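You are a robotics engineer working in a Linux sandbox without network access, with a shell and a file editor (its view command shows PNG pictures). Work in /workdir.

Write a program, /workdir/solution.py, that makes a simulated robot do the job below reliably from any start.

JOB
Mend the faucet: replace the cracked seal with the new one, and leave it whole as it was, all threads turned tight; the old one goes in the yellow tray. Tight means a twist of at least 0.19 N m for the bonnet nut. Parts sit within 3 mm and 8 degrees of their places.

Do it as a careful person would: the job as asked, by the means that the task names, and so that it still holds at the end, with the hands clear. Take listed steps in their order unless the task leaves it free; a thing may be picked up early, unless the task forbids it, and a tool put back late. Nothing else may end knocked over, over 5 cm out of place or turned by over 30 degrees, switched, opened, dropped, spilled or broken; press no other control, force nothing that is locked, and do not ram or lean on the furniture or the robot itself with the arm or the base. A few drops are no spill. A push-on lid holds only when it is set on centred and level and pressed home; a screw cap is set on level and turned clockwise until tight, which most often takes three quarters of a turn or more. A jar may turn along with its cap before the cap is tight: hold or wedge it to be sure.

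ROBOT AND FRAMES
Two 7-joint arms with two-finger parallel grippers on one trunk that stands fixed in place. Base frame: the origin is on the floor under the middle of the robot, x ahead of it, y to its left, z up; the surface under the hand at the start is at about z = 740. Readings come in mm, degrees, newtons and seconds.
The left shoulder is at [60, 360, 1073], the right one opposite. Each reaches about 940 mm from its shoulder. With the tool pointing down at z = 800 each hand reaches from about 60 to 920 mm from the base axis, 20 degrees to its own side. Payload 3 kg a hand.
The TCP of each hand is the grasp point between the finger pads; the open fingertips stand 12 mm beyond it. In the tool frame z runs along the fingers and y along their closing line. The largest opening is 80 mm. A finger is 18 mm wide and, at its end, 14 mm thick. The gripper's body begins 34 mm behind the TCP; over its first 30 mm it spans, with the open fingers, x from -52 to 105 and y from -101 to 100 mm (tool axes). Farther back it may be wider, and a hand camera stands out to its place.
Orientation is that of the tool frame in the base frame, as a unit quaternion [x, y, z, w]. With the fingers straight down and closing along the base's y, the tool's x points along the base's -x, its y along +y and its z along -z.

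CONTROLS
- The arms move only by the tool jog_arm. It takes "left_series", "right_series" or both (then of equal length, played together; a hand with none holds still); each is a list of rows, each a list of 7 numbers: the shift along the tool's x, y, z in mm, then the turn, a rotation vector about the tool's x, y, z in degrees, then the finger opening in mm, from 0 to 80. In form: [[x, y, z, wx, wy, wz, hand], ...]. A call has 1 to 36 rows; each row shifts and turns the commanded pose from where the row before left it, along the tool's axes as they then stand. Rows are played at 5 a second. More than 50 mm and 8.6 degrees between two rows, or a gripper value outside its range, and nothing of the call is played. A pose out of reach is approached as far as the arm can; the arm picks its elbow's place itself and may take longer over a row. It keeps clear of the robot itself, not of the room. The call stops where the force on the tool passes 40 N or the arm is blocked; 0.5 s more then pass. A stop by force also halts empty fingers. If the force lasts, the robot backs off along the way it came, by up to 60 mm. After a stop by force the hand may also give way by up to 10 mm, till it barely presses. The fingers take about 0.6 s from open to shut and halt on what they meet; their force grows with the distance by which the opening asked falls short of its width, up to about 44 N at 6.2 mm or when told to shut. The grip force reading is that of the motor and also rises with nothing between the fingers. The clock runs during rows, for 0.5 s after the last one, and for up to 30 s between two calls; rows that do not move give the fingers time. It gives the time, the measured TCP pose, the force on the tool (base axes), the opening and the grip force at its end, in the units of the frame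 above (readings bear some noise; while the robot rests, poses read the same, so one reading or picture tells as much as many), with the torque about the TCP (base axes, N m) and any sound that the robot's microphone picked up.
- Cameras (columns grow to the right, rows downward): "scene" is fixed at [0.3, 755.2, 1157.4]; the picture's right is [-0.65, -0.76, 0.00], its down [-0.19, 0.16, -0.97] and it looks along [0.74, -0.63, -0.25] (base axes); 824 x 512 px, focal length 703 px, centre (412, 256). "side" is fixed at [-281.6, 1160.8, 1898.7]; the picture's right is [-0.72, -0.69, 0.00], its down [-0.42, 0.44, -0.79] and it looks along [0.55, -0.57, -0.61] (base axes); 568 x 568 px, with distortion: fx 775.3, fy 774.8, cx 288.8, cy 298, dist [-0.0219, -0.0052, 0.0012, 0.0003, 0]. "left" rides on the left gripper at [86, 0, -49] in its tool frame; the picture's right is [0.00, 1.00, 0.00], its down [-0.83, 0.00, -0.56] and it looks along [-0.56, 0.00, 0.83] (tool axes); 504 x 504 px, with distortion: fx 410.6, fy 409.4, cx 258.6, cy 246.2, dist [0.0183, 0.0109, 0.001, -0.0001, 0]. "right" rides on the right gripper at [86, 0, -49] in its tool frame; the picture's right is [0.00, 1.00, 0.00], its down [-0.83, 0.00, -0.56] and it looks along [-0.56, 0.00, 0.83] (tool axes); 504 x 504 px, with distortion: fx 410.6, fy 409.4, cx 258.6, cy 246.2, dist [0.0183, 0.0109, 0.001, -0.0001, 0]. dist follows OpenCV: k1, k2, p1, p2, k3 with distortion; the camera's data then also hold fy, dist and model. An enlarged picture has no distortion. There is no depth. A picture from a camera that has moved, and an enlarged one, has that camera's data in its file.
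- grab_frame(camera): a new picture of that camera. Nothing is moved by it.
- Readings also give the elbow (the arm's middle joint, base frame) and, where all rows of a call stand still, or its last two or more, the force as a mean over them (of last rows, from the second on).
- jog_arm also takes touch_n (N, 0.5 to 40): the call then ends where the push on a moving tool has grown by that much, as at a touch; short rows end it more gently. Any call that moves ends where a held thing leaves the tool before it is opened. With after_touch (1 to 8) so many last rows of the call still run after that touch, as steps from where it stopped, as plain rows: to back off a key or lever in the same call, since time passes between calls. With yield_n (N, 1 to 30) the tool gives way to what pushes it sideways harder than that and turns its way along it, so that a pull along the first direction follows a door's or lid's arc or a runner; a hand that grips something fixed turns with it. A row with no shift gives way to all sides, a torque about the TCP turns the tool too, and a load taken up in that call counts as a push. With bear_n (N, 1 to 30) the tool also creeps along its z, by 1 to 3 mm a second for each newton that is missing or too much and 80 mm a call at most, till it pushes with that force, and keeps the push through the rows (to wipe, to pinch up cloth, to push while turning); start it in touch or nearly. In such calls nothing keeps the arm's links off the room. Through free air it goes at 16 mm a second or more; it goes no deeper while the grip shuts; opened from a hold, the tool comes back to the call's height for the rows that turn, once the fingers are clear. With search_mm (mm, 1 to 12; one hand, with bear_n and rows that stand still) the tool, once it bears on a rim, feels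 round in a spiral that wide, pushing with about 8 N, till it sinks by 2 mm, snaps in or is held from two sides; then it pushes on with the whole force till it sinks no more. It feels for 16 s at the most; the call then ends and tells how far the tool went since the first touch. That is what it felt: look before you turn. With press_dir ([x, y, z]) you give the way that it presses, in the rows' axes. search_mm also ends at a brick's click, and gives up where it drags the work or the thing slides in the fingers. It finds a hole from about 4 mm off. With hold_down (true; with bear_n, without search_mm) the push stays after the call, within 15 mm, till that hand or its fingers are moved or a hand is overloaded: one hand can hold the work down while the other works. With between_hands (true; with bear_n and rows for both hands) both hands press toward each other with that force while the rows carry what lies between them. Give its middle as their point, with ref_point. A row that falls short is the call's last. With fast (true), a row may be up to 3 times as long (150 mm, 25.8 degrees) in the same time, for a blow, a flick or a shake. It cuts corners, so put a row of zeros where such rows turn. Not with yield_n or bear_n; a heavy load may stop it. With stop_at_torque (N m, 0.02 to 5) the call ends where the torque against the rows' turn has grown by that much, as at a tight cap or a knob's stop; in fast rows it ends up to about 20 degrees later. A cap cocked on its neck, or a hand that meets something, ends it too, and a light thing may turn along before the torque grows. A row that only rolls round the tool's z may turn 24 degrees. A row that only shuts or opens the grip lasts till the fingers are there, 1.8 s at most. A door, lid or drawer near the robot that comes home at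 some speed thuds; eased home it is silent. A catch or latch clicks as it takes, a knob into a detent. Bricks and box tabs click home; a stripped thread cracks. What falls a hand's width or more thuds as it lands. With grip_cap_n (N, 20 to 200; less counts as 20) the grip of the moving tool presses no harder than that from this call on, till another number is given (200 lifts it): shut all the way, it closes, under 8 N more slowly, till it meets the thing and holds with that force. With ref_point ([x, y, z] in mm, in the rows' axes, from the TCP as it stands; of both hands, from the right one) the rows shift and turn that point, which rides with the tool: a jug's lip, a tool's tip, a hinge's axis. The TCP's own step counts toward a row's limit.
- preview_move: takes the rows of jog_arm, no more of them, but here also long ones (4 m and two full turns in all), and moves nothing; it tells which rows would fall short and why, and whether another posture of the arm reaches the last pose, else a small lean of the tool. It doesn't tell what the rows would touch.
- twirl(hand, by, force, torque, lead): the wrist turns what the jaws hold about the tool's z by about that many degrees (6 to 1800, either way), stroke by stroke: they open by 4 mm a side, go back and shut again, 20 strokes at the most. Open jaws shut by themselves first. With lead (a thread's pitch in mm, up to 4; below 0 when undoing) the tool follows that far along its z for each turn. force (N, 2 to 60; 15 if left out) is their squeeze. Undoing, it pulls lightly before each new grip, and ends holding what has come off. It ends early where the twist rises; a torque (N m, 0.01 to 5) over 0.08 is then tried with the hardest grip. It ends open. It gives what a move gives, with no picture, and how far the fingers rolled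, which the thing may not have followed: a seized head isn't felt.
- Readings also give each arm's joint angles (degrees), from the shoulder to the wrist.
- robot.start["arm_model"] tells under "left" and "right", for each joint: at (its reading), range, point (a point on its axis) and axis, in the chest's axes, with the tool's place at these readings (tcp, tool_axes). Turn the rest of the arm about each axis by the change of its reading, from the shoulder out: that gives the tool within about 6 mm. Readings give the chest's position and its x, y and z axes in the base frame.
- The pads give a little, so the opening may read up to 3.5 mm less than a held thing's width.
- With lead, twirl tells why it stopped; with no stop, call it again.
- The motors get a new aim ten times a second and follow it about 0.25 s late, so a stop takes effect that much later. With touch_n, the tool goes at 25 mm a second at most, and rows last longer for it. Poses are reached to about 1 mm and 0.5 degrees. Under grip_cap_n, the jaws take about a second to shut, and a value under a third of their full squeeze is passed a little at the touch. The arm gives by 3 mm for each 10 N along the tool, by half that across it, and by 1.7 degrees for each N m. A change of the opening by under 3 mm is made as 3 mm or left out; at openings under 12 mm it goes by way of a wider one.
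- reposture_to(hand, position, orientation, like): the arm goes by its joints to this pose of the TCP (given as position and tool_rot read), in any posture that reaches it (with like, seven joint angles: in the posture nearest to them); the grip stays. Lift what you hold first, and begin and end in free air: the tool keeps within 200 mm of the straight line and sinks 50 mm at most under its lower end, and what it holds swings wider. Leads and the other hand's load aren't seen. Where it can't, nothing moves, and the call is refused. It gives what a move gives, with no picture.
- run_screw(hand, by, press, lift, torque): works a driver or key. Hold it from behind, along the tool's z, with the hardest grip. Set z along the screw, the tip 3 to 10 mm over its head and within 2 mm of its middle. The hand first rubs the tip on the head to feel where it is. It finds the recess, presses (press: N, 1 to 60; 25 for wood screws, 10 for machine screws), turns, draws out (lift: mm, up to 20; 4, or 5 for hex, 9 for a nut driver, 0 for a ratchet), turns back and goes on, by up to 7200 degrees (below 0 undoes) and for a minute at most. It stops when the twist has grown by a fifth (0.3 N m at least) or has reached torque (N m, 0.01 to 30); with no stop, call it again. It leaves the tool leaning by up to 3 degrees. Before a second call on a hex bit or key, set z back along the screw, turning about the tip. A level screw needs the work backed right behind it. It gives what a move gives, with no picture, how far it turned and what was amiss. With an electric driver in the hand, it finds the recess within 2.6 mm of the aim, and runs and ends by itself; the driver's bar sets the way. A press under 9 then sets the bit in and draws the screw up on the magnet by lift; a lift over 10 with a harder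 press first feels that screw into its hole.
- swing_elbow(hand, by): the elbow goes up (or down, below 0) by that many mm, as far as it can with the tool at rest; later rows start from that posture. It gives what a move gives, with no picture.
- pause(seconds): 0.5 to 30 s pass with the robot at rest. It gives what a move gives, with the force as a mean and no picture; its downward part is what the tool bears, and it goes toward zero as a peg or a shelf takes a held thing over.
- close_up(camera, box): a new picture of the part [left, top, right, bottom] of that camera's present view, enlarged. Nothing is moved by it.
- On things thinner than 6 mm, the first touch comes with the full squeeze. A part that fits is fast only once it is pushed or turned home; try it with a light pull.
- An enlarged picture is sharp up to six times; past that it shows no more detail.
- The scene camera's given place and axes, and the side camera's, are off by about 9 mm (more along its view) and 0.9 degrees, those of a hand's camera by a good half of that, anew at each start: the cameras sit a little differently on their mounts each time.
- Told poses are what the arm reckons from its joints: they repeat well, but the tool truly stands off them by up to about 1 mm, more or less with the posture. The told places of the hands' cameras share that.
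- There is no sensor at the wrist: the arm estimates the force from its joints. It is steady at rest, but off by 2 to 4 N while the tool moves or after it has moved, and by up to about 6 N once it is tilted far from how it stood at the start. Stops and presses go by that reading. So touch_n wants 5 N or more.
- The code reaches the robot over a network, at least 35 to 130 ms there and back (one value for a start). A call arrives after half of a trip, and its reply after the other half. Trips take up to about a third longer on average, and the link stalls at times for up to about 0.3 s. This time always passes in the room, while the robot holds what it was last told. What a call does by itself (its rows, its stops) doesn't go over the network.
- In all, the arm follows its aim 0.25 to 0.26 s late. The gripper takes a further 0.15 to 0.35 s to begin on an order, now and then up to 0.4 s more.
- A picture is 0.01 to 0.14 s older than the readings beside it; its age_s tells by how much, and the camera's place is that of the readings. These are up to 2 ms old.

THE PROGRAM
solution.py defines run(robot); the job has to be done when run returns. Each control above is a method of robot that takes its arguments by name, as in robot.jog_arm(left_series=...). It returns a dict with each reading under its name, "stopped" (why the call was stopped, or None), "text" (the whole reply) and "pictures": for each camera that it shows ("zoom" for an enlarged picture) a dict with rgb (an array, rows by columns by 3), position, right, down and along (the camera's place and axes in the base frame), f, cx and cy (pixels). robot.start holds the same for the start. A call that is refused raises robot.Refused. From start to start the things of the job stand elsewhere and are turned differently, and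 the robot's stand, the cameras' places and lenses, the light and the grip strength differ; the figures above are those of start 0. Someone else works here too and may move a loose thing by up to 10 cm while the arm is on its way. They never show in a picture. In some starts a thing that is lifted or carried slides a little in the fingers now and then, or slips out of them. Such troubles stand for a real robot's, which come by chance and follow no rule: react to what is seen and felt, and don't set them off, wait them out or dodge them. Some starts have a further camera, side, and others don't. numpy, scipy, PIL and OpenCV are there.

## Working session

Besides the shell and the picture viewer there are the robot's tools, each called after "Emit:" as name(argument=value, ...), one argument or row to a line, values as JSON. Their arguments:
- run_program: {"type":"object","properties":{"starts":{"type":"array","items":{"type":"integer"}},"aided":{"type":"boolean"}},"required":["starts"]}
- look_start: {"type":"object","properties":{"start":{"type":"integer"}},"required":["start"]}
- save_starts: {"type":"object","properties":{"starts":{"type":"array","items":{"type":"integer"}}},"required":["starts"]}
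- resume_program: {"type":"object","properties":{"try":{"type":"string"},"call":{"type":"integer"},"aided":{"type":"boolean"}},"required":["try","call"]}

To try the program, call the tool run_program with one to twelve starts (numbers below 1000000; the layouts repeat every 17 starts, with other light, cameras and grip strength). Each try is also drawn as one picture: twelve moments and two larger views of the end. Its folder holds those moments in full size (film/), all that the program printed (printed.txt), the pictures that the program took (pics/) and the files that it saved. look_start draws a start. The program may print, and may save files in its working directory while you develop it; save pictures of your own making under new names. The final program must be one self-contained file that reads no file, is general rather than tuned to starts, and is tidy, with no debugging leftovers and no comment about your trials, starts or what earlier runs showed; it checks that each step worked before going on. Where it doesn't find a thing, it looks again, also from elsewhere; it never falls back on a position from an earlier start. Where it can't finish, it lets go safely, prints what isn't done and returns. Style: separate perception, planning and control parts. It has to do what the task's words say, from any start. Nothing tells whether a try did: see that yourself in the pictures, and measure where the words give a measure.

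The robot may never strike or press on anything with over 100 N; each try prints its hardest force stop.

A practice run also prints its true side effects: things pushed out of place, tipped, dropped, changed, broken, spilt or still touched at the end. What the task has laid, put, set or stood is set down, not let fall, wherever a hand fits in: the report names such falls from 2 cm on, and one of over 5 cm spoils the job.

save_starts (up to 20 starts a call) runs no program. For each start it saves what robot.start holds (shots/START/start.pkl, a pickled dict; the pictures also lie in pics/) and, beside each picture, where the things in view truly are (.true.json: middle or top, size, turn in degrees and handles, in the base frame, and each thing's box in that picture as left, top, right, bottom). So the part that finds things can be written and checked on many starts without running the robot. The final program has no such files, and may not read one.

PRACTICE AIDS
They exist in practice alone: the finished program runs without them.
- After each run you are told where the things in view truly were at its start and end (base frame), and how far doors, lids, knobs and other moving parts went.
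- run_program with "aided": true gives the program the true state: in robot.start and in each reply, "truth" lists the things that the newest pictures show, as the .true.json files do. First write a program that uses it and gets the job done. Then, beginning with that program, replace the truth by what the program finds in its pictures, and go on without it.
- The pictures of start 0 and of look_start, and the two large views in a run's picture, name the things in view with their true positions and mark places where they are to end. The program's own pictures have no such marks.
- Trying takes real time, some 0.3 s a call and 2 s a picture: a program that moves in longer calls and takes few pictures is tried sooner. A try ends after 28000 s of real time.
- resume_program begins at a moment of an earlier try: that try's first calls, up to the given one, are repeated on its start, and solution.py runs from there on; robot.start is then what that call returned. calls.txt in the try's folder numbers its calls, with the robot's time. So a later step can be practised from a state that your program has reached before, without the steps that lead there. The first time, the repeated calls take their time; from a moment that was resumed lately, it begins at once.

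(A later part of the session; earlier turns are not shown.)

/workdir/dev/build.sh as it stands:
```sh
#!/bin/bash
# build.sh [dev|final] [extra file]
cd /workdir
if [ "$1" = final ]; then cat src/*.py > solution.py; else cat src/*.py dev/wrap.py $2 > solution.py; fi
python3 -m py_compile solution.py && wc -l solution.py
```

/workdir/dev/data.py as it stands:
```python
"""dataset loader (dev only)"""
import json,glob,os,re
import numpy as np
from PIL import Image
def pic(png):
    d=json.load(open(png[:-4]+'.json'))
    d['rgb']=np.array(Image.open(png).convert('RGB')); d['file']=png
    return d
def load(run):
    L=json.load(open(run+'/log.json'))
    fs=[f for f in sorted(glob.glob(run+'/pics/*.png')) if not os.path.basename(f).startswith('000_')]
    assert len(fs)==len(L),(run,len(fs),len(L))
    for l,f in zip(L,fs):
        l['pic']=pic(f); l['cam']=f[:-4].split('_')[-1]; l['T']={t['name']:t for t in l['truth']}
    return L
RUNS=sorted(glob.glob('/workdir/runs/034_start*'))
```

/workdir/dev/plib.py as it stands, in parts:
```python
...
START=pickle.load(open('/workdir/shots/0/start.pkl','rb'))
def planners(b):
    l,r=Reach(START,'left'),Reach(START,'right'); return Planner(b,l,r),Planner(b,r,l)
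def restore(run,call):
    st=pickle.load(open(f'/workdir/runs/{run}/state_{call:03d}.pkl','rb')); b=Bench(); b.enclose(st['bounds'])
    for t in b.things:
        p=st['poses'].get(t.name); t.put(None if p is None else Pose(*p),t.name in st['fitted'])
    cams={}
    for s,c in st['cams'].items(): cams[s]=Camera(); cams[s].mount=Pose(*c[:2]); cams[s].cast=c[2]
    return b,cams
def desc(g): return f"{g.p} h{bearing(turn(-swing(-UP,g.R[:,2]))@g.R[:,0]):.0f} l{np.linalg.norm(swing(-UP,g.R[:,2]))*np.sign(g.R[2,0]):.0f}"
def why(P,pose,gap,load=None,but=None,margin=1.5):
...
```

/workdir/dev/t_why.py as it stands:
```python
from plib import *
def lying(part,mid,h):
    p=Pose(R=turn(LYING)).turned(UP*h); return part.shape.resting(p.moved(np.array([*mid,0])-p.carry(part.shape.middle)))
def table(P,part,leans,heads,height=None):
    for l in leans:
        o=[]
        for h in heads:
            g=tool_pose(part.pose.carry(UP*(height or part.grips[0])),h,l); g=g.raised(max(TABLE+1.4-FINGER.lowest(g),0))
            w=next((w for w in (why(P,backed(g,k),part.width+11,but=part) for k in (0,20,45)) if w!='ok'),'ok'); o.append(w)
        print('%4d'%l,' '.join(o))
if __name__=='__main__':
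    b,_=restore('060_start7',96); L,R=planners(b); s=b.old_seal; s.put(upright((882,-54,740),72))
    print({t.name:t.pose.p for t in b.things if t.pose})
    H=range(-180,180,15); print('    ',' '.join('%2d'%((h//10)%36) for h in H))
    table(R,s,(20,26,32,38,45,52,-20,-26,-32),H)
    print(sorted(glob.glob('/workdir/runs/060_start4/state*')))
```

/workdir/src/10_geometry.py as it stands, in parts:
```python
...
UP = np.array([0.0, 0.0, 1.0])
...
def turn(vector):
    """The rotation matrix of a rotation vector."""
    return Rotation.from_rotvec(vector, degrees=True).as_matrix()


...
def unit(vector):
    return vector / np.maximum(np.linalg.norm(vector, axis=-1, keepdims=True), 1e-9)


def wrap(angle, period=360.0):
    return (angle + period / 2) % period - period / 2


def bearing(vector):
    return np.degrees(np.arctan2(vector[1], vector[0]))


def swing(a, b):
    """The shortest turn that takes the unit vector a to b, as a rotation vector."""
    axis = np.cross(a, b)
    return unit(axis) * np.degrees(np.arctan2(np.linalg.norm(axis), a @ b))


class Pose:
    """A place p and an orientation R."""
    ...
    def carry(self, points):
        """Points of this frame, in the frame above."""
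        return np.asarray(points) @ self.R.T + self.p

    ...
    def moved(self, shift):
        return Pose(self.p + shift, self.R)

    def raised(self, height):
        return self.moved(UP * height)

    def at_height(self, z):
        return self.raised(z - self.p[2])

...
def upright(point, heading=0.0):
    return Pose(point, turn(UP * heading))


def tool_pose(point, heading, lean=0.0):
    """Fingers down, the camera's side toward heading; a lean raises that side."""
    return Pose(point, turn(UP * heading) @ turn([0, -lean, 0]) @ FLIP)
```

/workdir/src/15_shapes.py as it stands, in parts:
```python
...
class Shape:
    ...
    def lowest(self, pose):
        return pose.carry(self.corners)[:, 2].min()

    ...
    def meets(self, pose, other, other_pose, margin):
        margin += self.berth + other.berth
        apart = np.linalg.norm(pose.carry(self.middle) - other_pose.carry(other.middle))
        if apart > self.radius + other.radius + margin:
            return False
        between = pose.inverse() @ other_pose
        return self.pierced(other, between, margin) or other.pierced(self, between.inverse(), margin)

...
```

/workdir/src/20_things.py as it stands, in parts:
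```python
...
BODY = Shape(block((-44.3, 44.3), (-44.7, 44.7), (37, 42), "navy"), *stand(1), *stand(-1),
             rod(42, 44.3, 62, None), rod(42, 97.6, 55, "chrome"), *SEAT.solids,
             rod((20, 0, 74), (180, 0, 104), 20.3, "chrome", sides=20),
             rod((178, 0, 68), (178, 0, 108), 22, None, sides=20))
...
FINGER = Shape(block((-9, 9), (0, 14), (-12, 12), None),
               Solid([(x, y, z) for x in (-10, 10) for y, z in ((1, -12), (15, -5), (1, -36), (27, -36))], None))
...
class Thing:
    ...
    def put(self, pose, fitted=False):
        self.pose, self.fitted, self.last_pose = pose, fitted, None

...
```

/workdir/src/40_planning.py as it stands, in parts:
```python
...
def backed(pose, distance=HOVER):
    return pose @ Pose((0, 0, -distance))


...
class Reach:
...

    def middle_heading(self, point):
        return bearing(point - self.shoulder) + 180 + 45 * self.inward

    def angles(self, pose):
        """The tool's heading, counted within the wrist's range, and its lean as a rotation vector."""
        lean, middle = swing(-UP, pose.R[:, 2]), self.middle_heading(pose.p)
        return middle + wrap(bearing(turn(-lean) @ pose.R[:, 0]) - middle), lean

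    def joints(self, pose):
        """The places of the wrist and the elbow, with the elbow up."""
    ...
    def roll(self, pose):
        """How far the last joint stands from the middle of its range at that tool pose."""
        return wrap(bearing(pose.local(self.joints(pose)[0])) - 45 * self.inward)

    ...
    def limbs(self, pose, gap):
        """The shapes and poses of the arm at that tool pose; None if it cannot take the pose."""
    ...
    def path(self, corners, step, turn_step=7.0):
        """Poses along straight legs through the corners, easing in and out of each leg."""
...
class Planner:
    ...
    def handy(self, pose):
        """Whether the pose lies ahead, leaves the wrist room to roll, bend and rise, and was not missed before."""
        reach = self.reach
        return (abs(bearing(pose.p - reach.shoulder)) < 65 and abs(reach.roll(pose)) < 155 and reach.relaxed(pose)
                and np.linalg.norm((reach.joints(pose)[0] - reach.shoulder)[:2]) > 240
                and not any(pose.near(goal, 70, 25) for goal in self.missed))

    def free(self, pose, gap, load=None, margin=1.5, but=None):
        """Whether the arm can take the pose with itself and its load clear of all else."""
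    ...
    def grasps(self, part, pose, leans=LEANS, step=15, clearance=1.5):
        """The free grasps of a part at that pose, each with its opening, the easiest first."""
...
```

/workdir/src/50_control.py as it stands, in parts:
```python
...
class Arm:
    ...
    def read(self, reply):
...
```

```bash
cd /workdir/dev; cat t_shift.py | head -40; cat > t_roll.py <<'EOF'
from plib import *
import json
from scipy.spatial.transform import Rotation
b,_=restore('063_start1',118); L,R=planners(b)
print(START['arm_model']['right']['range'], R.reach.middle_roll)
rows=[]
for f in sorted(glob.glob('/workdir/runs/0[4-6]*/arm.json')):
    for r in json.load(open(f)):
        for s,P in (('left',L),('right',R)):
            pose=Pose(r[s+'_position'],Rotation.from_quat(r[s+'_tool_rot']).as_matrix()); j=r[s+'_joint angles']
            real=P.reach.inward*(P.reach.middle_roll-j[6]); m=P.reach.roll(pose)
            rows.append((real,m,np.linalg.norm(swing(-UP,pose.R[:,2])),j[2],j[4],j[5],s=='left',f,r['call']))
A=np.array([r[:7] for r in rows],float)
ok=(np.abs(A[:,3])<65)&(np.abs(A[:,4])<90)
for lo,hi in ((0,5),(5,20),(20,35),(35,70)):
    k=ok&(A[:,2]>=lo)&(A[:,2]<hi)&(np.abs(A[:,1])>120)
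    e=(wrap(A[k,0]-A[k,1]))*np.sign(A[k,1]); print(lo,hi,k.sum(),np.percentile(e,[1,10,50,90,99]) if k.sum() else '')
for r in rows:
    if '064' in r[7] and 49<r[8]<54 and not r[6]: print(np.round(r[:6]))
EOF
python3 t_roll.py
```

```text
from t_why import *
def decide(L,R,part,taker,searches,rests):
    for search,rest,(n,P) in product(searches,rests,(('L',L),('R',R))):
        for g,gap in P.grasps(part,part.pose,*search):
            pl=P.parking((part,g.inverse()@part.pose),g.heading,taker,rest)
            if pl: return n,g,pl[0],pl[0]@g.inverse()@part.pose,rest,search[2]
def ready(L,R,part,v=True):
    t=time.time(); out=[]
    for i in range(5):
        if any(L.plain_grasps(part,part.pose)): out.append('ready'); break
        d=decide(L,R,part,L,(UPRIGHT,),(STANDING,)) or decide(L,R,part,L,SEARCHES,part.rests)
        if not d: out.append('STUCK'); break
        out.append(f"{d[0]} {desc(d[1])} > {desc(d[2])} c{d[5]}" if v else d[0]+str(part.rests.index(d[4]) if not isinstance(d[4],np.ndarray) else 'e')); part.put(part.settled(d[3],740))
    return out,round(time.time()-t,1)
if __name__=='__main__':
    b,_=restore('060_start4',188); L,R=planners(b); print({t.name:t.pose.p[:2] for t in b.things if t.pose})
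    c=b.cartridge
    for h in (-170,-84,6,96):
        c.put(lying(c,(560,220),h)); print(h,ready(L,R,c))
    c.put(lying(c,(560,220),96)); H=(96,-84); table(L,c,(0,20,-20),H)
    b,_=restore('060_start11',int(sorted(glob.glob('/workdir/runs/060_start11/state*'))[-4][-7:-4])); L,R=planners(b)
    for h in (5,95,185,275):
        b.nut.put(lying(b.nut,(587,305),h)); print(h,ready(L,R,b.nut))
[[-164.0, 164.0], [-99.0, 99.0], [-164.0, 164.0], [6.0, 174.0], [-164.0, 164.0], [-33.0, 179.0], [-209.0, 119.0]] -45.0
0 5 765 [-48.6 -26.3  -6.4   2.7  12. ]
5 20 134 [-46.1 -18.4  -9.2   2.7   3.6]
20 35 88 [-45.4 -23.4 -12.1   4.7  55.8]
35 70 12 [-73.3 -69.9 -26.1  89.3 112.2]
[163. 166.  38.  29.  26.  23.]
[ 163. -149.   47.   76.  -66.   31.]
[ 147. -144.   47.   84.  -63.   33.]
[ 156. -158.   47.   77.  -59.   36.]
```

```bash
cd /workdir/dev; python3 - <<'EOF'
p='../src/40_planning.py'
s=open(p).read()
old='''    def middle_heading(self, point):
        return bearing(point - self.shoulder) + 180 + 45 * self.inward

    def angles(self, pose):
        """The tool's heading, counted within the wrist's range, and its lean as a rotation vector."""
        lean, middle = swing(-UP, pose.R[:, 2]), self.middle_heading(pose.p)
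        return middle + wrap(bearing(turn(-lean) @ pose.R[:, 0]) - middle), lean
'''
new='''    def angles(self, pose):
        """The tool's heading, counted within the wrist's range, and its lean as a rotation vector."""
        lean = swing(-UP, pose.R[:, 2])
        rough = bearing(pose.p - self.shoulder) + 180 + 45 * self.inward + self.roll(pose)
        return rough + wrap(bearing(turn(-lean) @ pose.R[:, 0]) - rough), lean
'''
assert old in s
open(p,'w').write(s.replace(old,new))
EOF
grep -n middle_heading ../src/*.py *.py | head
cat > t_roll2.py <<'EOF'
from plib import *
b,_=restore('063_start1',118); L,R=planners(b)
rng=np.random.default_rng(0); n=0; diff=0; bad_old=bad_new=0
for P in (L,R):
  r=P.reach
  for i in range(1500):
    g=tool_pose((rng.uniform(400,880),rng.uniform(-350,350),rng.uniform(755,950)),rng.uniform(0,360),rng.choice([0,0,20,35,45,-20,-35,55]))
    if r.limbs(g,80) is None or not P.handy(g): continue
    n+=1; lean=swing(-UP,g.R[:,2]); mid=bearing(g.p-r.shoulder)+180+45*r.inward
    old=mid+wrap(bearing(turn(-lean)@g.R[:,0])-mid); new=r.angles(g)[0]
    rolls=[r.roll(p) for p in r.path([r.rest,g],25)]
    jump=np.abs(np.diff(rolls)).max()>100 or np.abs(rolls).max()>164
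    bad_new+=jump
    if abs(old-new)>1: diff+=1; print(desc(g),round(old),round(new),round(r.roll(g)),'maxroll',round(np.abs(rolls).max()),jump)
    elif jump: print('same but jump',desc(g),round(new),round(r.roll(g)),round(np.abs(rolls).max()))
print(n,diff,bad_new)
EOF
python3 t_roll2.py | tail -40
```

```text
t_p6.py:9:    if abs(P.reach.angles(pose)[0] - P.reach.middle_heading(pose.p))>160: return ', '
[835.6 176.9 851.6] h-56 l45 -56 304 139 maxroll 139 False
[738.8 136.6 840.4] h-60 l35 -60 300 145 maxroll 145 False
[675.1 191.8 921.3] h-50 l35 -50 310 151 maxroll 151 False
[855.9 215.4 891.8] h-51 l45 -51 309 146 maxroll 146 False
[645.2  43.3 868.4] h-69 l35 -69 291 142 maxroll 142 False
[420.2 188.  926.6] h95 l35 455 95 -149 maxroll 149 False
[632.2 -20.8 937.2] h71 l35 431 71 -150 maxroll 150 False
[434.8 228.  809.3] h90 l35 450 90 -147 maxroll 147 False
[625.3 252.  830.6] h91 l45 451 91 -144 maxroll 144 False
[757.5  -5.2 910.5] h69 l45 429 69 -143 maxroll 143 False
[ 858.9 -290.2  826.4] h40 l45 400 40 -144 maxroll 144 False
[ 879.4 -218.6  808.2] h44 l45 404 44 -149 maxroll 149 False
1450 12 0
```

```bash
cd /workdir; dev/build.sh final
```

```text
1758 solution.py
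```

Emit:
run_program(
  starts=[34,35,36,37,38,39],
)

```text
start 34: the program ran to its end; ended at 759 s after 283 calls; force stops 0; side effects: none; picture: runs/065_start34/film.png
truly, at the start (base frame, mm): new seal middle [674.0, -53.0, 744.0], turned -175.0 degrees; faucet handle middle [670.0, 107.0, 936.0], turned -90.0 degrees; trim sleeve middle [670.0, 70.0, 879.0], turned -90.0 degrees; scrap top [900.0, -78.0, 744.0], turned -87.0 degrees
truly, at the end (base frame, mm): new seal middle [670.0, 70.0, 860.0], turned -90.0 degrees; faucet handle middle [669.0, 106.0, 936.0], turned -89.0 degrees; trim sleeve middle [670.0, 70.0, 879.0], turned -90.0 degrees; cracked seal middle [887.0, -81.0, 748.0], turned 176.0 degrees; scrap top [894.0, -77.0, 744.0], turned -88.0 degrees
The faucet is mended.

start 35: the program ran to its end; ended at 1025 s after 213 calls; force stops 0; side effects: none; picture: runs/065_start35/film.png
truly, at the start (base frame, mm): new seal middle [757.0, 20.0, 745.0], turned 62.0 degrees; faucet handle middle [670.0, 57.0, 936.0], turned -90.0 degrees; trim sleeve middle [670.0, 20.0, 879.0], turned -90.0 degrees; scrap top [599.0, -276.0, 744.0], turned 130.0 degrees; yellow tray middle [599.0, -276.0, 752.0], turned 130.0 degrees; faucet leaflet middle [906.0, 277.0, 873.0], turned -95.0 degrees
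truly, at the end (base frame, mm): new seal middle [847.0, 28.0, 744.0], turned 73.0 degrees; faucet cartridge middle [420.0, 180.0, 774.0], turned -91.0 degrees; pressure ring middle [420.0, 179.0, 775.0], turned -91.0 degrees; faucet handle middle [510.0, 61.0, 757.0], turned -90.0 degrees; bonnet nut middle [479.0, -120.0, 773.0], turned -111.0 degrees; trim sleeve middle [540.0, 240.0, 780.0], turned -90.0 degrees; cracked seal middle [581.0, -256.0, 748.0], turned 151.0 degrees; scrap top [598.0, -275.0, 744.0], turned 130.0 degrees
Trying again: neither hand can get at the new seal
Trying again: neither hand can get at the new seal
Trying again: neither hand can get at the new seal
Trying again: neither hand can get at the new seal
Trying again: the new seal offers no steady grasp
Trying again: neither hand can get at the new seal
Trying again: neither hand can get at the new seal
Trying again: neither hand can get at the new seal
Trying again: neither hand can get at the new seal
Stopped: neither hand can get at the new seal. Not done: put on the new seal, put on the cartridge, put on the ring, put on the nut, put on the sleeve, put on the handle, see that the cracked seal is still in the tray.

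start 36: the program ran to its end; ended at 736 s after 259 calls; force stops 0; side effects: none; picture: runs/065_start36/film.png
truly, at the start (base frame, mm): new seal middle [646.0, -20.0, 744.0], turned 36.0 degrees; faucet handle middle [720.0, 157.0, 936.0], turned -90.0 degrees; trim sleeve middle [720.0, 120.0, 879.0], turned -90.0 degrees; scrap top [757.0, -102.0, 744.0], turned -171.0 degrees
truly, at the end (base frame, mm): new seal middle [720.0, 119.0, 860.0], turned 90.0 degrees; faucet handle middle [720.0, 157.0, 936.0], turned -89.0 degrees; trim sleeve middle [720.0, 120.0, 879.0], turned -75.0 degrees; cracked seal middle [733.0, -107.0, 748.0], turned -175.0 degrees; scrap top [757.0, -102.0, 744.0], turned -171.0 degrees
Trying again: there is no place for the cartridge
Trying again: the new seal is not in the fingers as it should be
The faucet is mended.

start 37: the program ran to its end; ended at 647 s after 231 calls; force stops 0; side effects: none; picture: runs/065_start37/film.png
truly, at the start (base frame, mm): new seal middle [623.0, -60.0, 744.0], turned -166.0 degrees; faucet handle middle [670.0, 107.0, 936.0], turned -90.0 degrees; trim sleeve middle [670.0, 70.0, 879.0], turned -90.0 degrees; scrap top [808.0, -88.0, 744.0], turned -152.0 degrees
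truly, at the end (base frame, mm): new seal middle [670.0, 70.0, 860.0], turned -90.0 degrees; faucet handle middle [670.0, 107.0, 936.0], turned -90.0 degrees; trim sleeve middle [670.0, 70.0, 879.0], turned -88.0 degrees; cracked seal middle [791.0, -98.0, 748.0], turned -173.0 degrees; scrap top [808.0, -88.0, 744.0], turned -152.0 degrees
Trying again: the sleeve is not where it should be
The faucet is mended.

start 38: the program ran to its end; ended at 657 s after 232 calls; force stops 0; side effects: none; picture: runs/065_start38/film.png
truly, at the start (base frame, mm): new seal middle [553.0, 72.0, 744.0], turned 117.0 degrees; faucet handle middle [670.0, 57.0, 936.0], turned -90.0 degrees; trim sleeve middle [670.0, 20.0, 879.0], turned -90.0 degrees; scrap top [704.0, -174.0, 744.0], turned -71.0 degrees; faucet leaflet middle [756.0, 363.0, 873.0], turned -92.0 degrees
truly, at the end (base frame, mm): new seal middle [670.0, 20.0, 860.0], turned 90.0 degrees; faucet handle middle [670.0, 57.0, 936.0], turned -89.0 degrees; trim sleeve middle [670.0, 20.0, 879.0], turned -90.0 degrees; cracked seal middle [695.0, -149.0, 748.0], turned -38.0 degrees; scrap top [703.0, -174.0, 744.0], turned -70.0 degrees
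The faucet is mended.

start 39: the program ran to its end; ended at 956 s after 428 calls; force stops 3, the hardest at 51 N; side effects: none; picture: runs/065_start39/film.png
truly, at the start (base frame, mm): new seal middle [526.0, 83.0, 744.0], turned -178.0 degrees; faucet handle middle [670.0, 107.0, 936.0], turned -90.0 degrees; trim sleeve middle [670.0, 70.0, 879.0], turned -90.0 degrees; scrap top [811.0, -125.0, 744.0], turned 96.0 degrees
truly, at the end (base frame, mm): new seal middle [670.0, 70.0, 860.0], turned 90.0 degrees; faucet handle middle [670.0, 107.0, 936.0], turned -90.0 degrees; trim sleeve middle [670.0, 70.0, 879.0], turned -124.0 degrees; cracked seal middle [811.0, -124.0, 748.0], turned -163.0 degrees; scrap top [811.0, -125.0, 744.0], turned 96.0 degrees
Trying again: the part slipped out of the fingers
Trying again: the left arm met something on its way
Trying again: the part slipped out of the fingers
Trying again: the part slipped out of the fingers
Trying again: the part slipped out of the fingers
The faucet is mended.
```

```bash
cd /workdir/dev; cat > t_map.py <<'EOF'
from t_shift import *
b,_=restore('063_start1',118); L,R=planners(b); s=b.new_seal
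print(b.faucet.pose.p,b.leaflet.pose.p,b.leaflet.pose.heading,b.bounds)
xs=range(820,881,6)
print('     '+' '.join('%7d'%x for x in xs))
for y in eval(sys.argv[1]):
    row=[]
    for x in xs:
        s.put(upright((x,y,740),62))
        if s.shape.meets(s.pose,BODY,b.faucet.pose,-1): row.append('   xxx '); continue
        n=[len(list(islice(P.grasps(s,s.pose,range(-30,61,5),10),20))) for P in (L,R)]
        row.append('%3d/%-3d'%tuple(n))
    print('%4d '%y+' '.join(row),flush=True)
EOF
(timeout 560 python3 t_map.py "range(68,19,-8)" > /tmp/m1.txt &  timeout 560 python3 t_map.py "range(12,-45,-8)" > /tmp/m2.txt; wait); cat /tmp/m1.txt /tmp/m2.txt
```

```text
[670.   19.4 740. ] [909.6 277.3 740.4] -4.490507111038661 [[ 300. -630.]
 [1050.  660.]]
         820     826     832     838     844     850     856     862     868     874     880
  68    xxx     xxx    0/0     0/0     0/0     0/0     0/0     0/0     0/0     0/0     0/0  
  60    xxx     xxx    0/0     0/0     0/0     0/0     0/0     0/0     0/0     0/0     0/0  
  52    xxx     xxx    0/0     0/0     0/0     0/0     0/0     0/0     0/0     0/0     0/0  
  44    xxx     xxx     xxx    0/0     0/0     0/0     0/0     0/0     0/0     0/0     0/0  
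  36    xxx     xxx    0/0     0/0     0/0     0/0     0/0     0/0     0/0     0/0     0/0  
  28   0/0     0/0     0/0     0/0     0/0     0/0     0/0     0/0     0/0     0/0     0/0  
  20   0/0     0/0     0/0     0/2     0/0     0/1     0/0     0/0     0/0     0/0     0/0  
[670.   19.4 740. ] [909.6 277.3 740.4] -4.490507111038661 [[ 300. -630.]
 [1050.  660.]]
         820     826     832     838     844     850     856     862     868     874     880
  12   0/0     0/2     0/2     0/2     0/2     0/1     0/1     0/0     0/0     0/0     0/0  
   4    xxx     xxx    0/3     0/4     0/3     0/1     0/1     0/0     0/0     0/0     0/0  
  -4    xxx     xxx     xxx    0/5     0/4     0/2     0/1     0/1     0/0     0/0     0/0  
 -12    xxx     xxx    0/7     0/3     0/2     0/2     0/1     0/1     0/0     0/0     0/0  
 -20    xxx     xxx    0/5     0/2     0/2     0/2     0/2     0/1     0/1     0/0     0/0  
 -28    xxx     xxx    0/3     0/0     0/2     0/1     0/3     0/2     0/1     0/0     0/0  
 -36   0/11    0/6     0/7     0/1     0/2     0/5     0/6     0/3     0/1     0/0     0/0  
 -44   0/18    0/15    0/14    0/16    0/14    0/12    0/7     0/5     0/3     0/1     0/0  
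```

```bash
cd /workdir/dev; cat t_why.py; cat > t_map2.py <<'EOF'
from t_shift import *
b,_=restore('063_start1',118); L,R=planners(b); s=b.new_seal
for x,y in ((840,20),):
    s.put(upright((x,y,740),62))
    for P in (R,L):
        H=list(range(-180,180,10)); print('   '+''.join('%4d'%h for h in H))
        for lean in range(-45,61,5):
            row=[]
            for h in H:
                g=tool_pose(s.pose.carry(UP*13.5),h,lean); g=g.raised(max(741.4-FINGER.lowest(g),0))
                w=[why(P,backed(g,k),45,but=s) for k in (0,20,45)]
                row.append(next((x for x in w if x!='ok'),'ok'))
            print('%3d'%lean+''.join('%4s'%r for r in row))
EOF
python3 t_map2.py
```

```text
from plib import *
def lying(part,mid,h):
    p=Pose(R=turn(LYING)).turned(UP*h); return part.shape.resting(p.moved(np.array([*mid,0])-p.carry(part.shape.middle)))
def table(P,part,leans,heads,height=None):
    for l in leans:
        o=[]
        for h in heads:
            g=tool_pose(part.pose.carry(UP*(height or part.grips[0])),h,l); g=g.raised(max(TABLE+1.4-FINGER.lowest(g),0))
            w=next((w for w in (why(P,backed(g,k),part.width+11,but=part) for k in (0,20,45)) if w!='ok'),'ok'); o.append(w)
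        print('%4d'%l,' '.join(o))
if __name__=='__main__':
    b,_=restore('060_start7',96); L,R=planners(b); s=b.old_seal; s.put(upright((882,-54,740),72))
    print({t.name:t.pose.p for t in b.things if t.pose})
    H=range(-180,180,15); print('    ',' '.join('%2d'%((h//10)%36) for h in H))
    table(R,s,(20,26,32,38,45,52,-20,-26,-32),H)
    print(sorted(glob.glob('/workdir/runs/060_start4/state*')))
   -180-170-160-150-140-130-120-110-100 -90 -80 -70 -60 -50 -40 -30 -20 -10   0  10  20  30  40  50  60  70  80  90 100 110 120 130 140 150 160 170
-45  .   .   .   .   .   .   .   .   .   .   .   .   .   .   .   .   .   .   .   .   .   .   .   .   .   .   .   .   .   .   .   .   .   .   .   . 
-40  .   .   .   .   .   .   .   .   .   .   .   .   .   .   .   .   .   .   .   .   .   .   .   .   .   .   .   .   .   .   .   .   .   .   .   . 
-35  .   .   .   .   .   .   .   .   .   .   .   .   .   .   .   .   .   .   .   .   .   .   .   .   .   .   .   .   .   .   .   .   .   .   .   . 
-30  .   .   .   .   .   .   .   .   .   .   .   .   .   .   .   .   .   .   .   .   .   .   .   .   .   .   .   .   .   .   .   .   .   .   .   . 
-25  .   .   .   .   .   .   .   .   .   .   .   .   .   .   .   .   .   .   .   .   .   .   .   .   .   .   .   .   .   .   .   .   .   .   .   . 
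-20  .   .   .   .   .   .   .   .   .   .   .   .   .   .   .   .   .   .   .   .   .   .   .   .   .   .   .   .   .   .   .   .   .   .   .   . 
-15  .   .   .   .   .   .   .   .   .   .   .   .   .   .   .   .   .   .   .   .   .   .   .   .   .   .   .   .   .   .   .   .   .   .   .   . 
-10  .   .   .   .   .   .   .   .   .   .   .   .   .   .   .   .   .   .   .   .   .   .   .   .   .   .   .   .   .   .   .   .   .   .   .   . 
 -5  .   .   .   .   .   .   .   .   .   .   .   .   .   .   .   .   .   .   .   .   .   .   .   .   .   .   .   .   .   .   .   .   .   .   .   . 
  0  .   .   .   .   .   .   .   .   .   .   .   .   .   .   .   .   .   .   .   .   .   .   .   .   .   .   .   .   .   .   .   .   .   .   .   . 
  5  .   .   .   .   .   .   .   .   .   .   .   .   .   .   .   .   .   .   .   .   .   .   .   .   .   .   .   .   .   .   .   .   .   .   .   . 
 10  .   .   .   .   .   .   .   .   .   .   .   .   .   .   .   .   .   .   .   .   .   .   .   .   .   .   .   .   .   .   .   .   .   .   .   . 
 15  .   .   .   .   .   .   .   .   .   .   .   .   .   .   .   .   .   .   .   .   .   .   .   .   .   .   .   .   .   .   .   .   .   .   .   . 
 20  .   .   .   .   .   .   .   .   .   .   .   .   .   .   .   .   .   .   .   .   .   .   .   .   .   .   .   .   .   .   .   .   .   .   .   . 
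 25  .   .   .   .   .   .   .   .   .   .   .   .   .   .   .   .   .   .   .   .   .   .   .   .   .   .   .   .   .   .   .   .   .   .   .   . 
 30  .   .   .   .   .   .   .   .   .   .   .   .   .   .   .   .   .   .   .   hL  wF  fF  ,   .   .   .   .   .   .   .   .   .   .   .   .   . 
 35  .   .   .   .   .   .   .   .   .   .   .   .   .   .   .   .   .   .   fL  hL  wF  fF  ,   ,   ,   .   .   .   .   .   .   .   .   .   .   . 
 40  .   .   .   .   .   .   .   .   .   .   .   .   .   .   .   .   .   fL  fL  hL  wF  fF  ,   ,   ,   .   .   .   .   .   .   .   .   .   .   . 
 45  .   .   .   .   .   .   .   .   .   .   .   .   .   .   .   .   .   fL  fL  hF  fF  fF  ,   ,   ,   .   .   .   .   .   .   .   .   .   .   . 
 50  .   .   .   .   .   .   .   .   .   .   .   .   .   .   .   .   .   fL  fL  .   fF  fF  ,   ,   fF  ,   .   .   .   .   .   .   .   .   .   . 
 55  .   .   .   .   .   .   .   .   .   .   .   .   .   .   .   .   .   .   .   .   .   .   .   .   .   .   .   .   .   .   .   .   .   .   .   . 
 60  .   .   .   .   .   .   .   .   .   .   .   .   .   .   .   .   .   .   .   .   .   .   .   .   .   .   .   .   .   .   .   .   .   .   .   . 
   -180-170-160-150-140-130-120-110-100 -90 -80 -70 -60 -50 -40 -30 -20 -10   0  10  20  30  40  50  60  70  80  90 100 110 120 130 140 150 160 170
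-45  .   .   .   .   .   .   .   .   .   .   .   .   .   .   .   .   .   .   .   .   .   .   .   .   .   .   .   .   .   .   .   .   .   .   .   . 
-40  .   .   .   .   .   .   .   .   .   .   .   .   .   .   .   .   .   .   .   .   .   .   .   .   .   .   .   .   .   .   .   .   .   .   .   . 
-35  .   .   .   .   .   .   .   .   .   .   .   .   .   .   .   .   .   .   .   .   .   .   .   .   .   .   .   .   .   .   .   .   .   .   .   . 
-30  .   .   .   .   .   .   .   .   .   .   .   .   .   .   .   .   .   .   .   .   .   .   .   .   .   .   .   .   .   .   .   .   .   .   .   . 
-25  fL  hF  .   .   .   .   .   .   .   .   .   .   .   .   .   .   .   .   .   .   .   .   .   .   .   .   .   .   .   .   fF  fF  fF  fF  hF  fL
-20  .   .   .   .   .   .   .   .   .   .   .   .   .   .   .   .   .   .   .   .   .   .   .   .   .   .   .   .   .   .   .   .   fF  fF  hL  fL
-15  .   .   .   .   .   .   .   .   .   .   .   .   .   .   .   .   .   .   .   .   .   .   .   .   .   .   .   .   .   .   .   .   .   .   .   . 
-10  .   .   .   .   .   .   .   .   .   .   .   .   .   .   .   .   .   .   .   .   .   .   .   .   .   .   .   .   .   .   .   .   .   .   .   . 
 -5  .   .   .   .   .   .   .   .   .   .   .   .   .   .   .   .   .   .   .   .   .   .   .   .   .   .   .   .   .   .   .   .   .   .   .   . 
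  0  .   .   .   .   .   .   .   .   .   .   .   .   .   .   .   .   .   .   .   .   .   .   .   .   .   .   .   .   .   .   .   .   .   .   .   . 
  5  .   .   .   .   .   .   .   .   .   .   .   .   .   .   .   .   .   .   .   .   .   .   .   .   .   .   .   .   .   .   .   .   .   .   .   . 
 10  .   .   .   .   .   .   .   .   .   .   .   .   .   .   .   .   .   .   .   .   .   .   .   .   .   .   .   .   .   .   .   .   .   .   .   . 
 15  .   .   .   .   .   .   .   .   .   .   .   .   .   .   .   .   .   .   .   .   .   .   .   .   .   .   .   .   .   .   .   .   .   .   .   . 
 20  .   .   .   .   .   .   .   .   .   .   .   .   .   .   ,   fF  hL  fL  .   .   .   .   .   .   .   .   .   .   .   .   .   .   .   .   .   . 
 25  .   .   .   .   .   .   .   .   .   .   .   .   ,   ,   ,   fF  hL  fL  fL  hL  .   .   .   .   .   .   .   .   .   .   .   .   .   .   .   . 
 30  .   .   .   .   .   .   .   .   .   .   .   .   ,   ,   ,   fF  hL  fL  fL  hL  wF  .   .   .   .   .   .   .   .   .   .   .   .   .   .   . 
 35  .   .   .   .   .   .   .   .   .   .   .   ,   ,   ,   ,   fF  hL  fL  fL  hL  wF  .   .   .   .   .   .   .   .   .   .   .   .   .   .   . 
 40  .   .   .   .   .   .   .   .   .   .   .   hL  ,   ,   ,   fF  fF  fL  fL  hL  wF  .   .   .   .   .   .   .   .   .   .   .   .   .   .   . 
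 45  .   .   .   .   .   .   .   .   .   .   .   hL  fF  ,   ,   ,   fF  fL  fL  hF  fF  fF  .   .   .   .   .   .   .   .   .   .   .   .   .   . 
 50  .   .   .   .   .   .   .   .   .   .   .   ,   ,   ,   ,   ,   ,   .   ,   ,   ,   fF  .   .   .   .   .   .   .   .   .   .   .   .   .   . 
 55  .   .   .   .   .   .   .   .   .   .   .   .   .   .   .   .   .   .   .   .   .   .   .   .   .   .   .   .   .   .   .   .   .   .   .   . 
 60  .   .   .   .   .   .   .   .   .   .   .   .   .   .   .   .   .   .   .   .   .   .   .   .   .   .   .   .   .   .   .   .   .   .   .   . 
```

```bash
cd /workdir/dev; cat > t_map3.py <<'EOF'
from t_shift import *
b,_=restore('063_start1',118); L,R=planners(b); s=b.new_seal
def tip(point,heading,lean,side):
    pose = tool_pose(point, heading, lean) @ Pose((0, -47 * side, -12))
    return pose.raised(point[2] - FINGER.lowest(pose))
def push(P,shift,offs=(0,10,-10)):
    ahead=unit(shift); point=Pose(s.middle-ahead*29).at_height(742).p
    for off,lean,q,side in product(offs,(0,15,-15,25,-25,33,42),(0,90,180,270),(1,-1)):
        h=bearing(ahead)+q+off; first=tip(point,h,lean,side)
        for more in (0,12,25,35,-12,-25) if P.handy(first) and P.free(first,80,margin=0.5) else ():
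            last=tip(point+shift+ahead*3,h,lean+more,side)
            way=[backed(last),backed(first),*P.reach.path([last,first],12)]
            if P.handy(last) and all(P.free(p,80,margin=0.5,but=s) for p in way): return off,lean,q,more
for x,y in eval(sys.argv[1]):
    s.put(upright((x,y,740),62)); o=[]
    for d in (15,0,-15,-30,-45,-60,-75,-90,-105,-120):
        sh=turn(UP*d)[:,0]*20
        if any(s.shape.meets(s.pose.moved(sh*k),BODY,b.faucet.pose,-1) for k in (.4,.7,1)): continue
        for n,P in (('R',R),('L',L)):
            r=push(P,sh)
            if r: o.append(f'{d}{n}{r}'.replace(' ','')); break
    print(x,y,' '.join(o),flush=True)
EOF
(timeout 560 python3 t_map3.py "[(x,y) for y in (20,12) for x in (757,775,790,800,810,820,830,840,850)]" > /tmp/m1.txt &  timeout 560 python3 t_map3.py "[(x,y) for y in (28,36,4) for x in (820,830,840,850)]" > /tmp/m2.txt; wait); cat /tmp/m1.txt /tmp/m2.txt
```

```text
757 20 0R(0,0,180,0)
775 20 0R(0,0,0,0)
790 20 15R(-10,0,0,0) 0R(0,0,0,0) -15R(10,0,0,0)
800 20 15R(0,0,0,12) 0R(0,0,0,12) -15R(0,0,0,12)
810 20 15R(0,15,0,0) 0R(0,0,0,12) -15R(10,0,0,12)
820 20 15R(0,15,0,0) 0R(0,15,0,0) -15R(0,15,0,12)
830 20 15R(0,15,0,0) 0R(0,15,0,25) -15R(10,15,0,12)
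840 20 15R(0,33,0,12) 0R(0,25,0,12) -15R(10,25,0,12)
850 20 
757 12 
775 12 
790 12 0R(0,0,0,0)
800 12 0R(0,0,0,12)
810 12 0R(0,0,0,12) -15R(0,0,0,12)
820 12 0R(0,15,0,0) -15R(0,0,0,12) -30R(10,15,0,12) -45R(0,-25,270,0)
830 12 15R(-10,15,0,0) 0R(0,15,0,0) -15R(0,15,0,0) -75R(0,42,90,0)
840 12 15R(-10,15,0,0) 0R(0,15,0,25) -15R(10,25,0,12) -30L(-10,0,270,-12) -45L(10,0,270,-12)
850 12 15R(-10,33,0,12) 0R(0,33,0,12)
820 28 15R(0,15,0,0) 0R(0,15,0,0) -120L(0,-15,0,12)
830 28 15R(0,15,0,0) 0R(10,15,0,0)
840 28 15R(0,33,0,12) 0R(0,25,0,12)
850 28 -30L(0,0,270,-12)
820 36 
830 36 15R(0,33,0,12)
840 36 15R(0,33,0,12)
850 36 
820 4 0R(-10,25,0,0)
830 4 0R(0,15,0,0) -15R(0,15,0,0) -30R(10,15,0,0) -45R(0,-25,270,0) -60R(10,-25,270,0) -75R(0,42,90,0)
840 4 0R(0,15,0,0) -15R(0,15,0,0) -30L(-10,0,270,-12) -45L(10,0,270,-12)
850 4 0R(0,33,0,12) -15R(0,25,0,12)
```

```bash
cd /workdir; grep -n "def drag" -A24 runs/061_start14/solution.py | head -70; cat dev/x_drag2.py | head -40
```

```text
994:    def dragging(self, part):
995-        """A drag with one fingertip on top of a part: the tool's first pose, the opening, and the shift."""
996-        above = part.pose.carry(UP * part.shape.high[2] / 2) + UP * 100
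997-        top = above - UP * (part.shape.hit(part.pose, above, -UP[None])[0][0] - 3)
998-        for ahead, length in islice(self.slides(part), 6):
999-            for lean, offset, heading, side in product((0, 15, -15, 28), (0, 11, 19), fanned(20), (1, -1)):
1000-                first = fingertip_at(top + ahead * offset * (0.6 if lean else 1), heading, lean, side)
1001-                last = first.moved(ahead * (length + 8))
1002-                poses = chain(self.reach.path([first.raised(-3), last.raised(-3)], 12), [backed(first), backed(last)])
1003-                if self.handy(first) and all(self.free(pose, 80, but=part) for pose in chain([first], poses)):
1004-                    return first, 80, ahead * length
1005-        return None
1006-
1007-    def placing(self, load, orientation, spot):
1008-        """The tool pose, so turned, that rests the load on the spot, with the opening to leave it by."""
1009-        part, held = load
1010-        tool = Pose(R=orientation)
1011-        tool = tool.moved(spot - (tool @ held).carry(part.shape.middle))
1012-        tool = tool.raised(spot[2] - min(part.shape.lowest(tool @ held), FINGER.lowest(tool) - 1.4))
1013-        lifted = tool.raised(5)
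1014-        gap = self.free(lifted, part.width, load, but=part) and self.opening(part, lifted @ held, lifted)
1015-        return (tool, gap) if gap else None
1016-
1017-    def spots(self, part, taker):
1018-        """Clear places on the table, those near the faucet and handy for the arms first."""
--
1407:    def drag(self, part):
1408-        """Draws a hemmed-in part out with a fingertip."""
1409-        arm = next((arm for arm in self.arms if not part.fitted and arm.plan.dragging(part)), None)
1410-        if arm is None:
1411-            part.lose()
1412-            raise Trouble(f"neither hand can get at the {part.name}")
1413-        first, _, shift = self.reach_for(arm, part, lambda: arm.plan.dragging(part))
1414-        arm.feel(first.raised(-10), 5, step=1.5)
1415-        arm.play([arm.pose.raised(-3.5)] * 2)
1416-        arm.feel(arm.aim.moved(shift + 8 * unit(shift)), 20)
1417-        arm.move(backed(arm.pose), step=12)
1418-        part.pose = part.pose.moved(shift)
1419-        self.verify(part)
1420-
1421-    def shift(self, part, taker, searches=(UPRIGHT,), rests=(STANDING,)):
1422-        """Sets a part down at a clear spot, in the first way that either hand can; returns whether one can."""
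1423-        def choose():
1424-            return next(((grasp, gap) for grasp, gap in arm.plan.grasps(part, part.pose, *search) if arm.plan.parking(
1425-                (part, grasp.inverse() @ part.pose), grasp.heading, taker.plan, rest)), None)
1426-
1427-        for search, rest, arm in product(searches, rests, self.arms):
1428-            if choose():
1429-                self.reach_for(arm, part, choose)
1430-                self.take(arm, part)
1431-                self.park(arm, taker, rest)

def probe(job):
    b=job.bench; arm=job.left; seal=b.new_seal
    def where():
        arm.look(); t=TR['new seal']; return np.array(t['centre']),t['tilt']
    for lean,off,way,depth in ((0,0,180,3),(0,0,90,5),(-25,0,180,3),(25,0,0,3),(25,0,180,3),(0,14,180,3),(-25,10,180,3),(25,10,270,3),(0,0,0,1.5)):
        c,_=where(); d=turn(UP*way)[:,0]
        goal=fingertip_at(np.array([*c[:2],740])+d*off,180,lean,1).raised(9.2-1.6)
        job.go(arm,goal.raised(30),80)
        arm.move(goal.raised(4),step=8)
        arm.play(arm.reach.path([arm.aim,goal.raised(-depth)],1.5)); f=S.last['left_ft_force']; z=arm.pose.p[2]-goal.p[2]
        st=arm.play(arm.reach.path([arm.aim,goal.raised(-depth).moved(d*35)],3)); f2=S.last['left_ft_force']
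        arm.move(arm.aim.raised(40)); c2,tilt=where()
        print('DRAG',lean,off,way,depth,'z%.1f'%z,f,f2,'moved',c2-c,tilt,st)
    raise Trouble('probe over')
HOOK['take_off handle']=probe
```

```bash
cd /workdir; grep -h DRAG runs/*/printed.txt | cut -c1-200
```

```text
DRAG 0 0 180 3 z0.1 [-1.4, -0.7, 2.0] [3.8, -1.7, 1.7] moved [-27.   0.   0.] 0 None
DRAG 0 0 90 5 z-0.2 [-2.0, 1.5, 8.4] [0.1, -7.6, 10.2] moved [ 2. 18.  0.] 0 None
DRAG -25 0 180 3 z-0.2 [-7.6, -0.1, 14.0] [0.5, -0.3, -1.5] moved [-13.   1.   0.] 0 None
DRAG 25 0 0 3 z-0.3 [-0.9, -1.3, 6.4] [2.1, -0.9, -2.7] moved [ 9. -2.  0.] 0 stopped in row 7 (left hand): the arm was blocked (hand on something outside); the commanded pose is now the measured one
DRAG 25 0 180 3 z0.4 [0.3, -1.2, 2.7] [5.0, -1.2, 5.5] moved [-27.   0.   0.] 0 None
DRAG 0 14 180 3 z-0.1 [-1.0, -0.1, 4.3] [5.4, -0.1, 5.4] moved [-28.   1.   0.] 0 None
DRAG -25 10 180 3 z-0.6 [-0.8, -1.3, 6.2] [2.2, -0.2, -2.3] moved [1. 1. 0.] 0 None
DRAG 25 10 270 3 z-0.4 [-0.1, -2.0, 6.9] [2.4, -0.6, 0.7] moved [ -3. -16.   0.] 0 None
DRAG 0 0 0 1.5 z-0.3 [-0.8, 0.1, 4.0] [-0.4, -0.4, -0.9] moved [4. 0. 0.] 0 stopped in row 5 (left hand): the force on the tool passed its limit at 40 N (the readings are from after the stop); the com
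```

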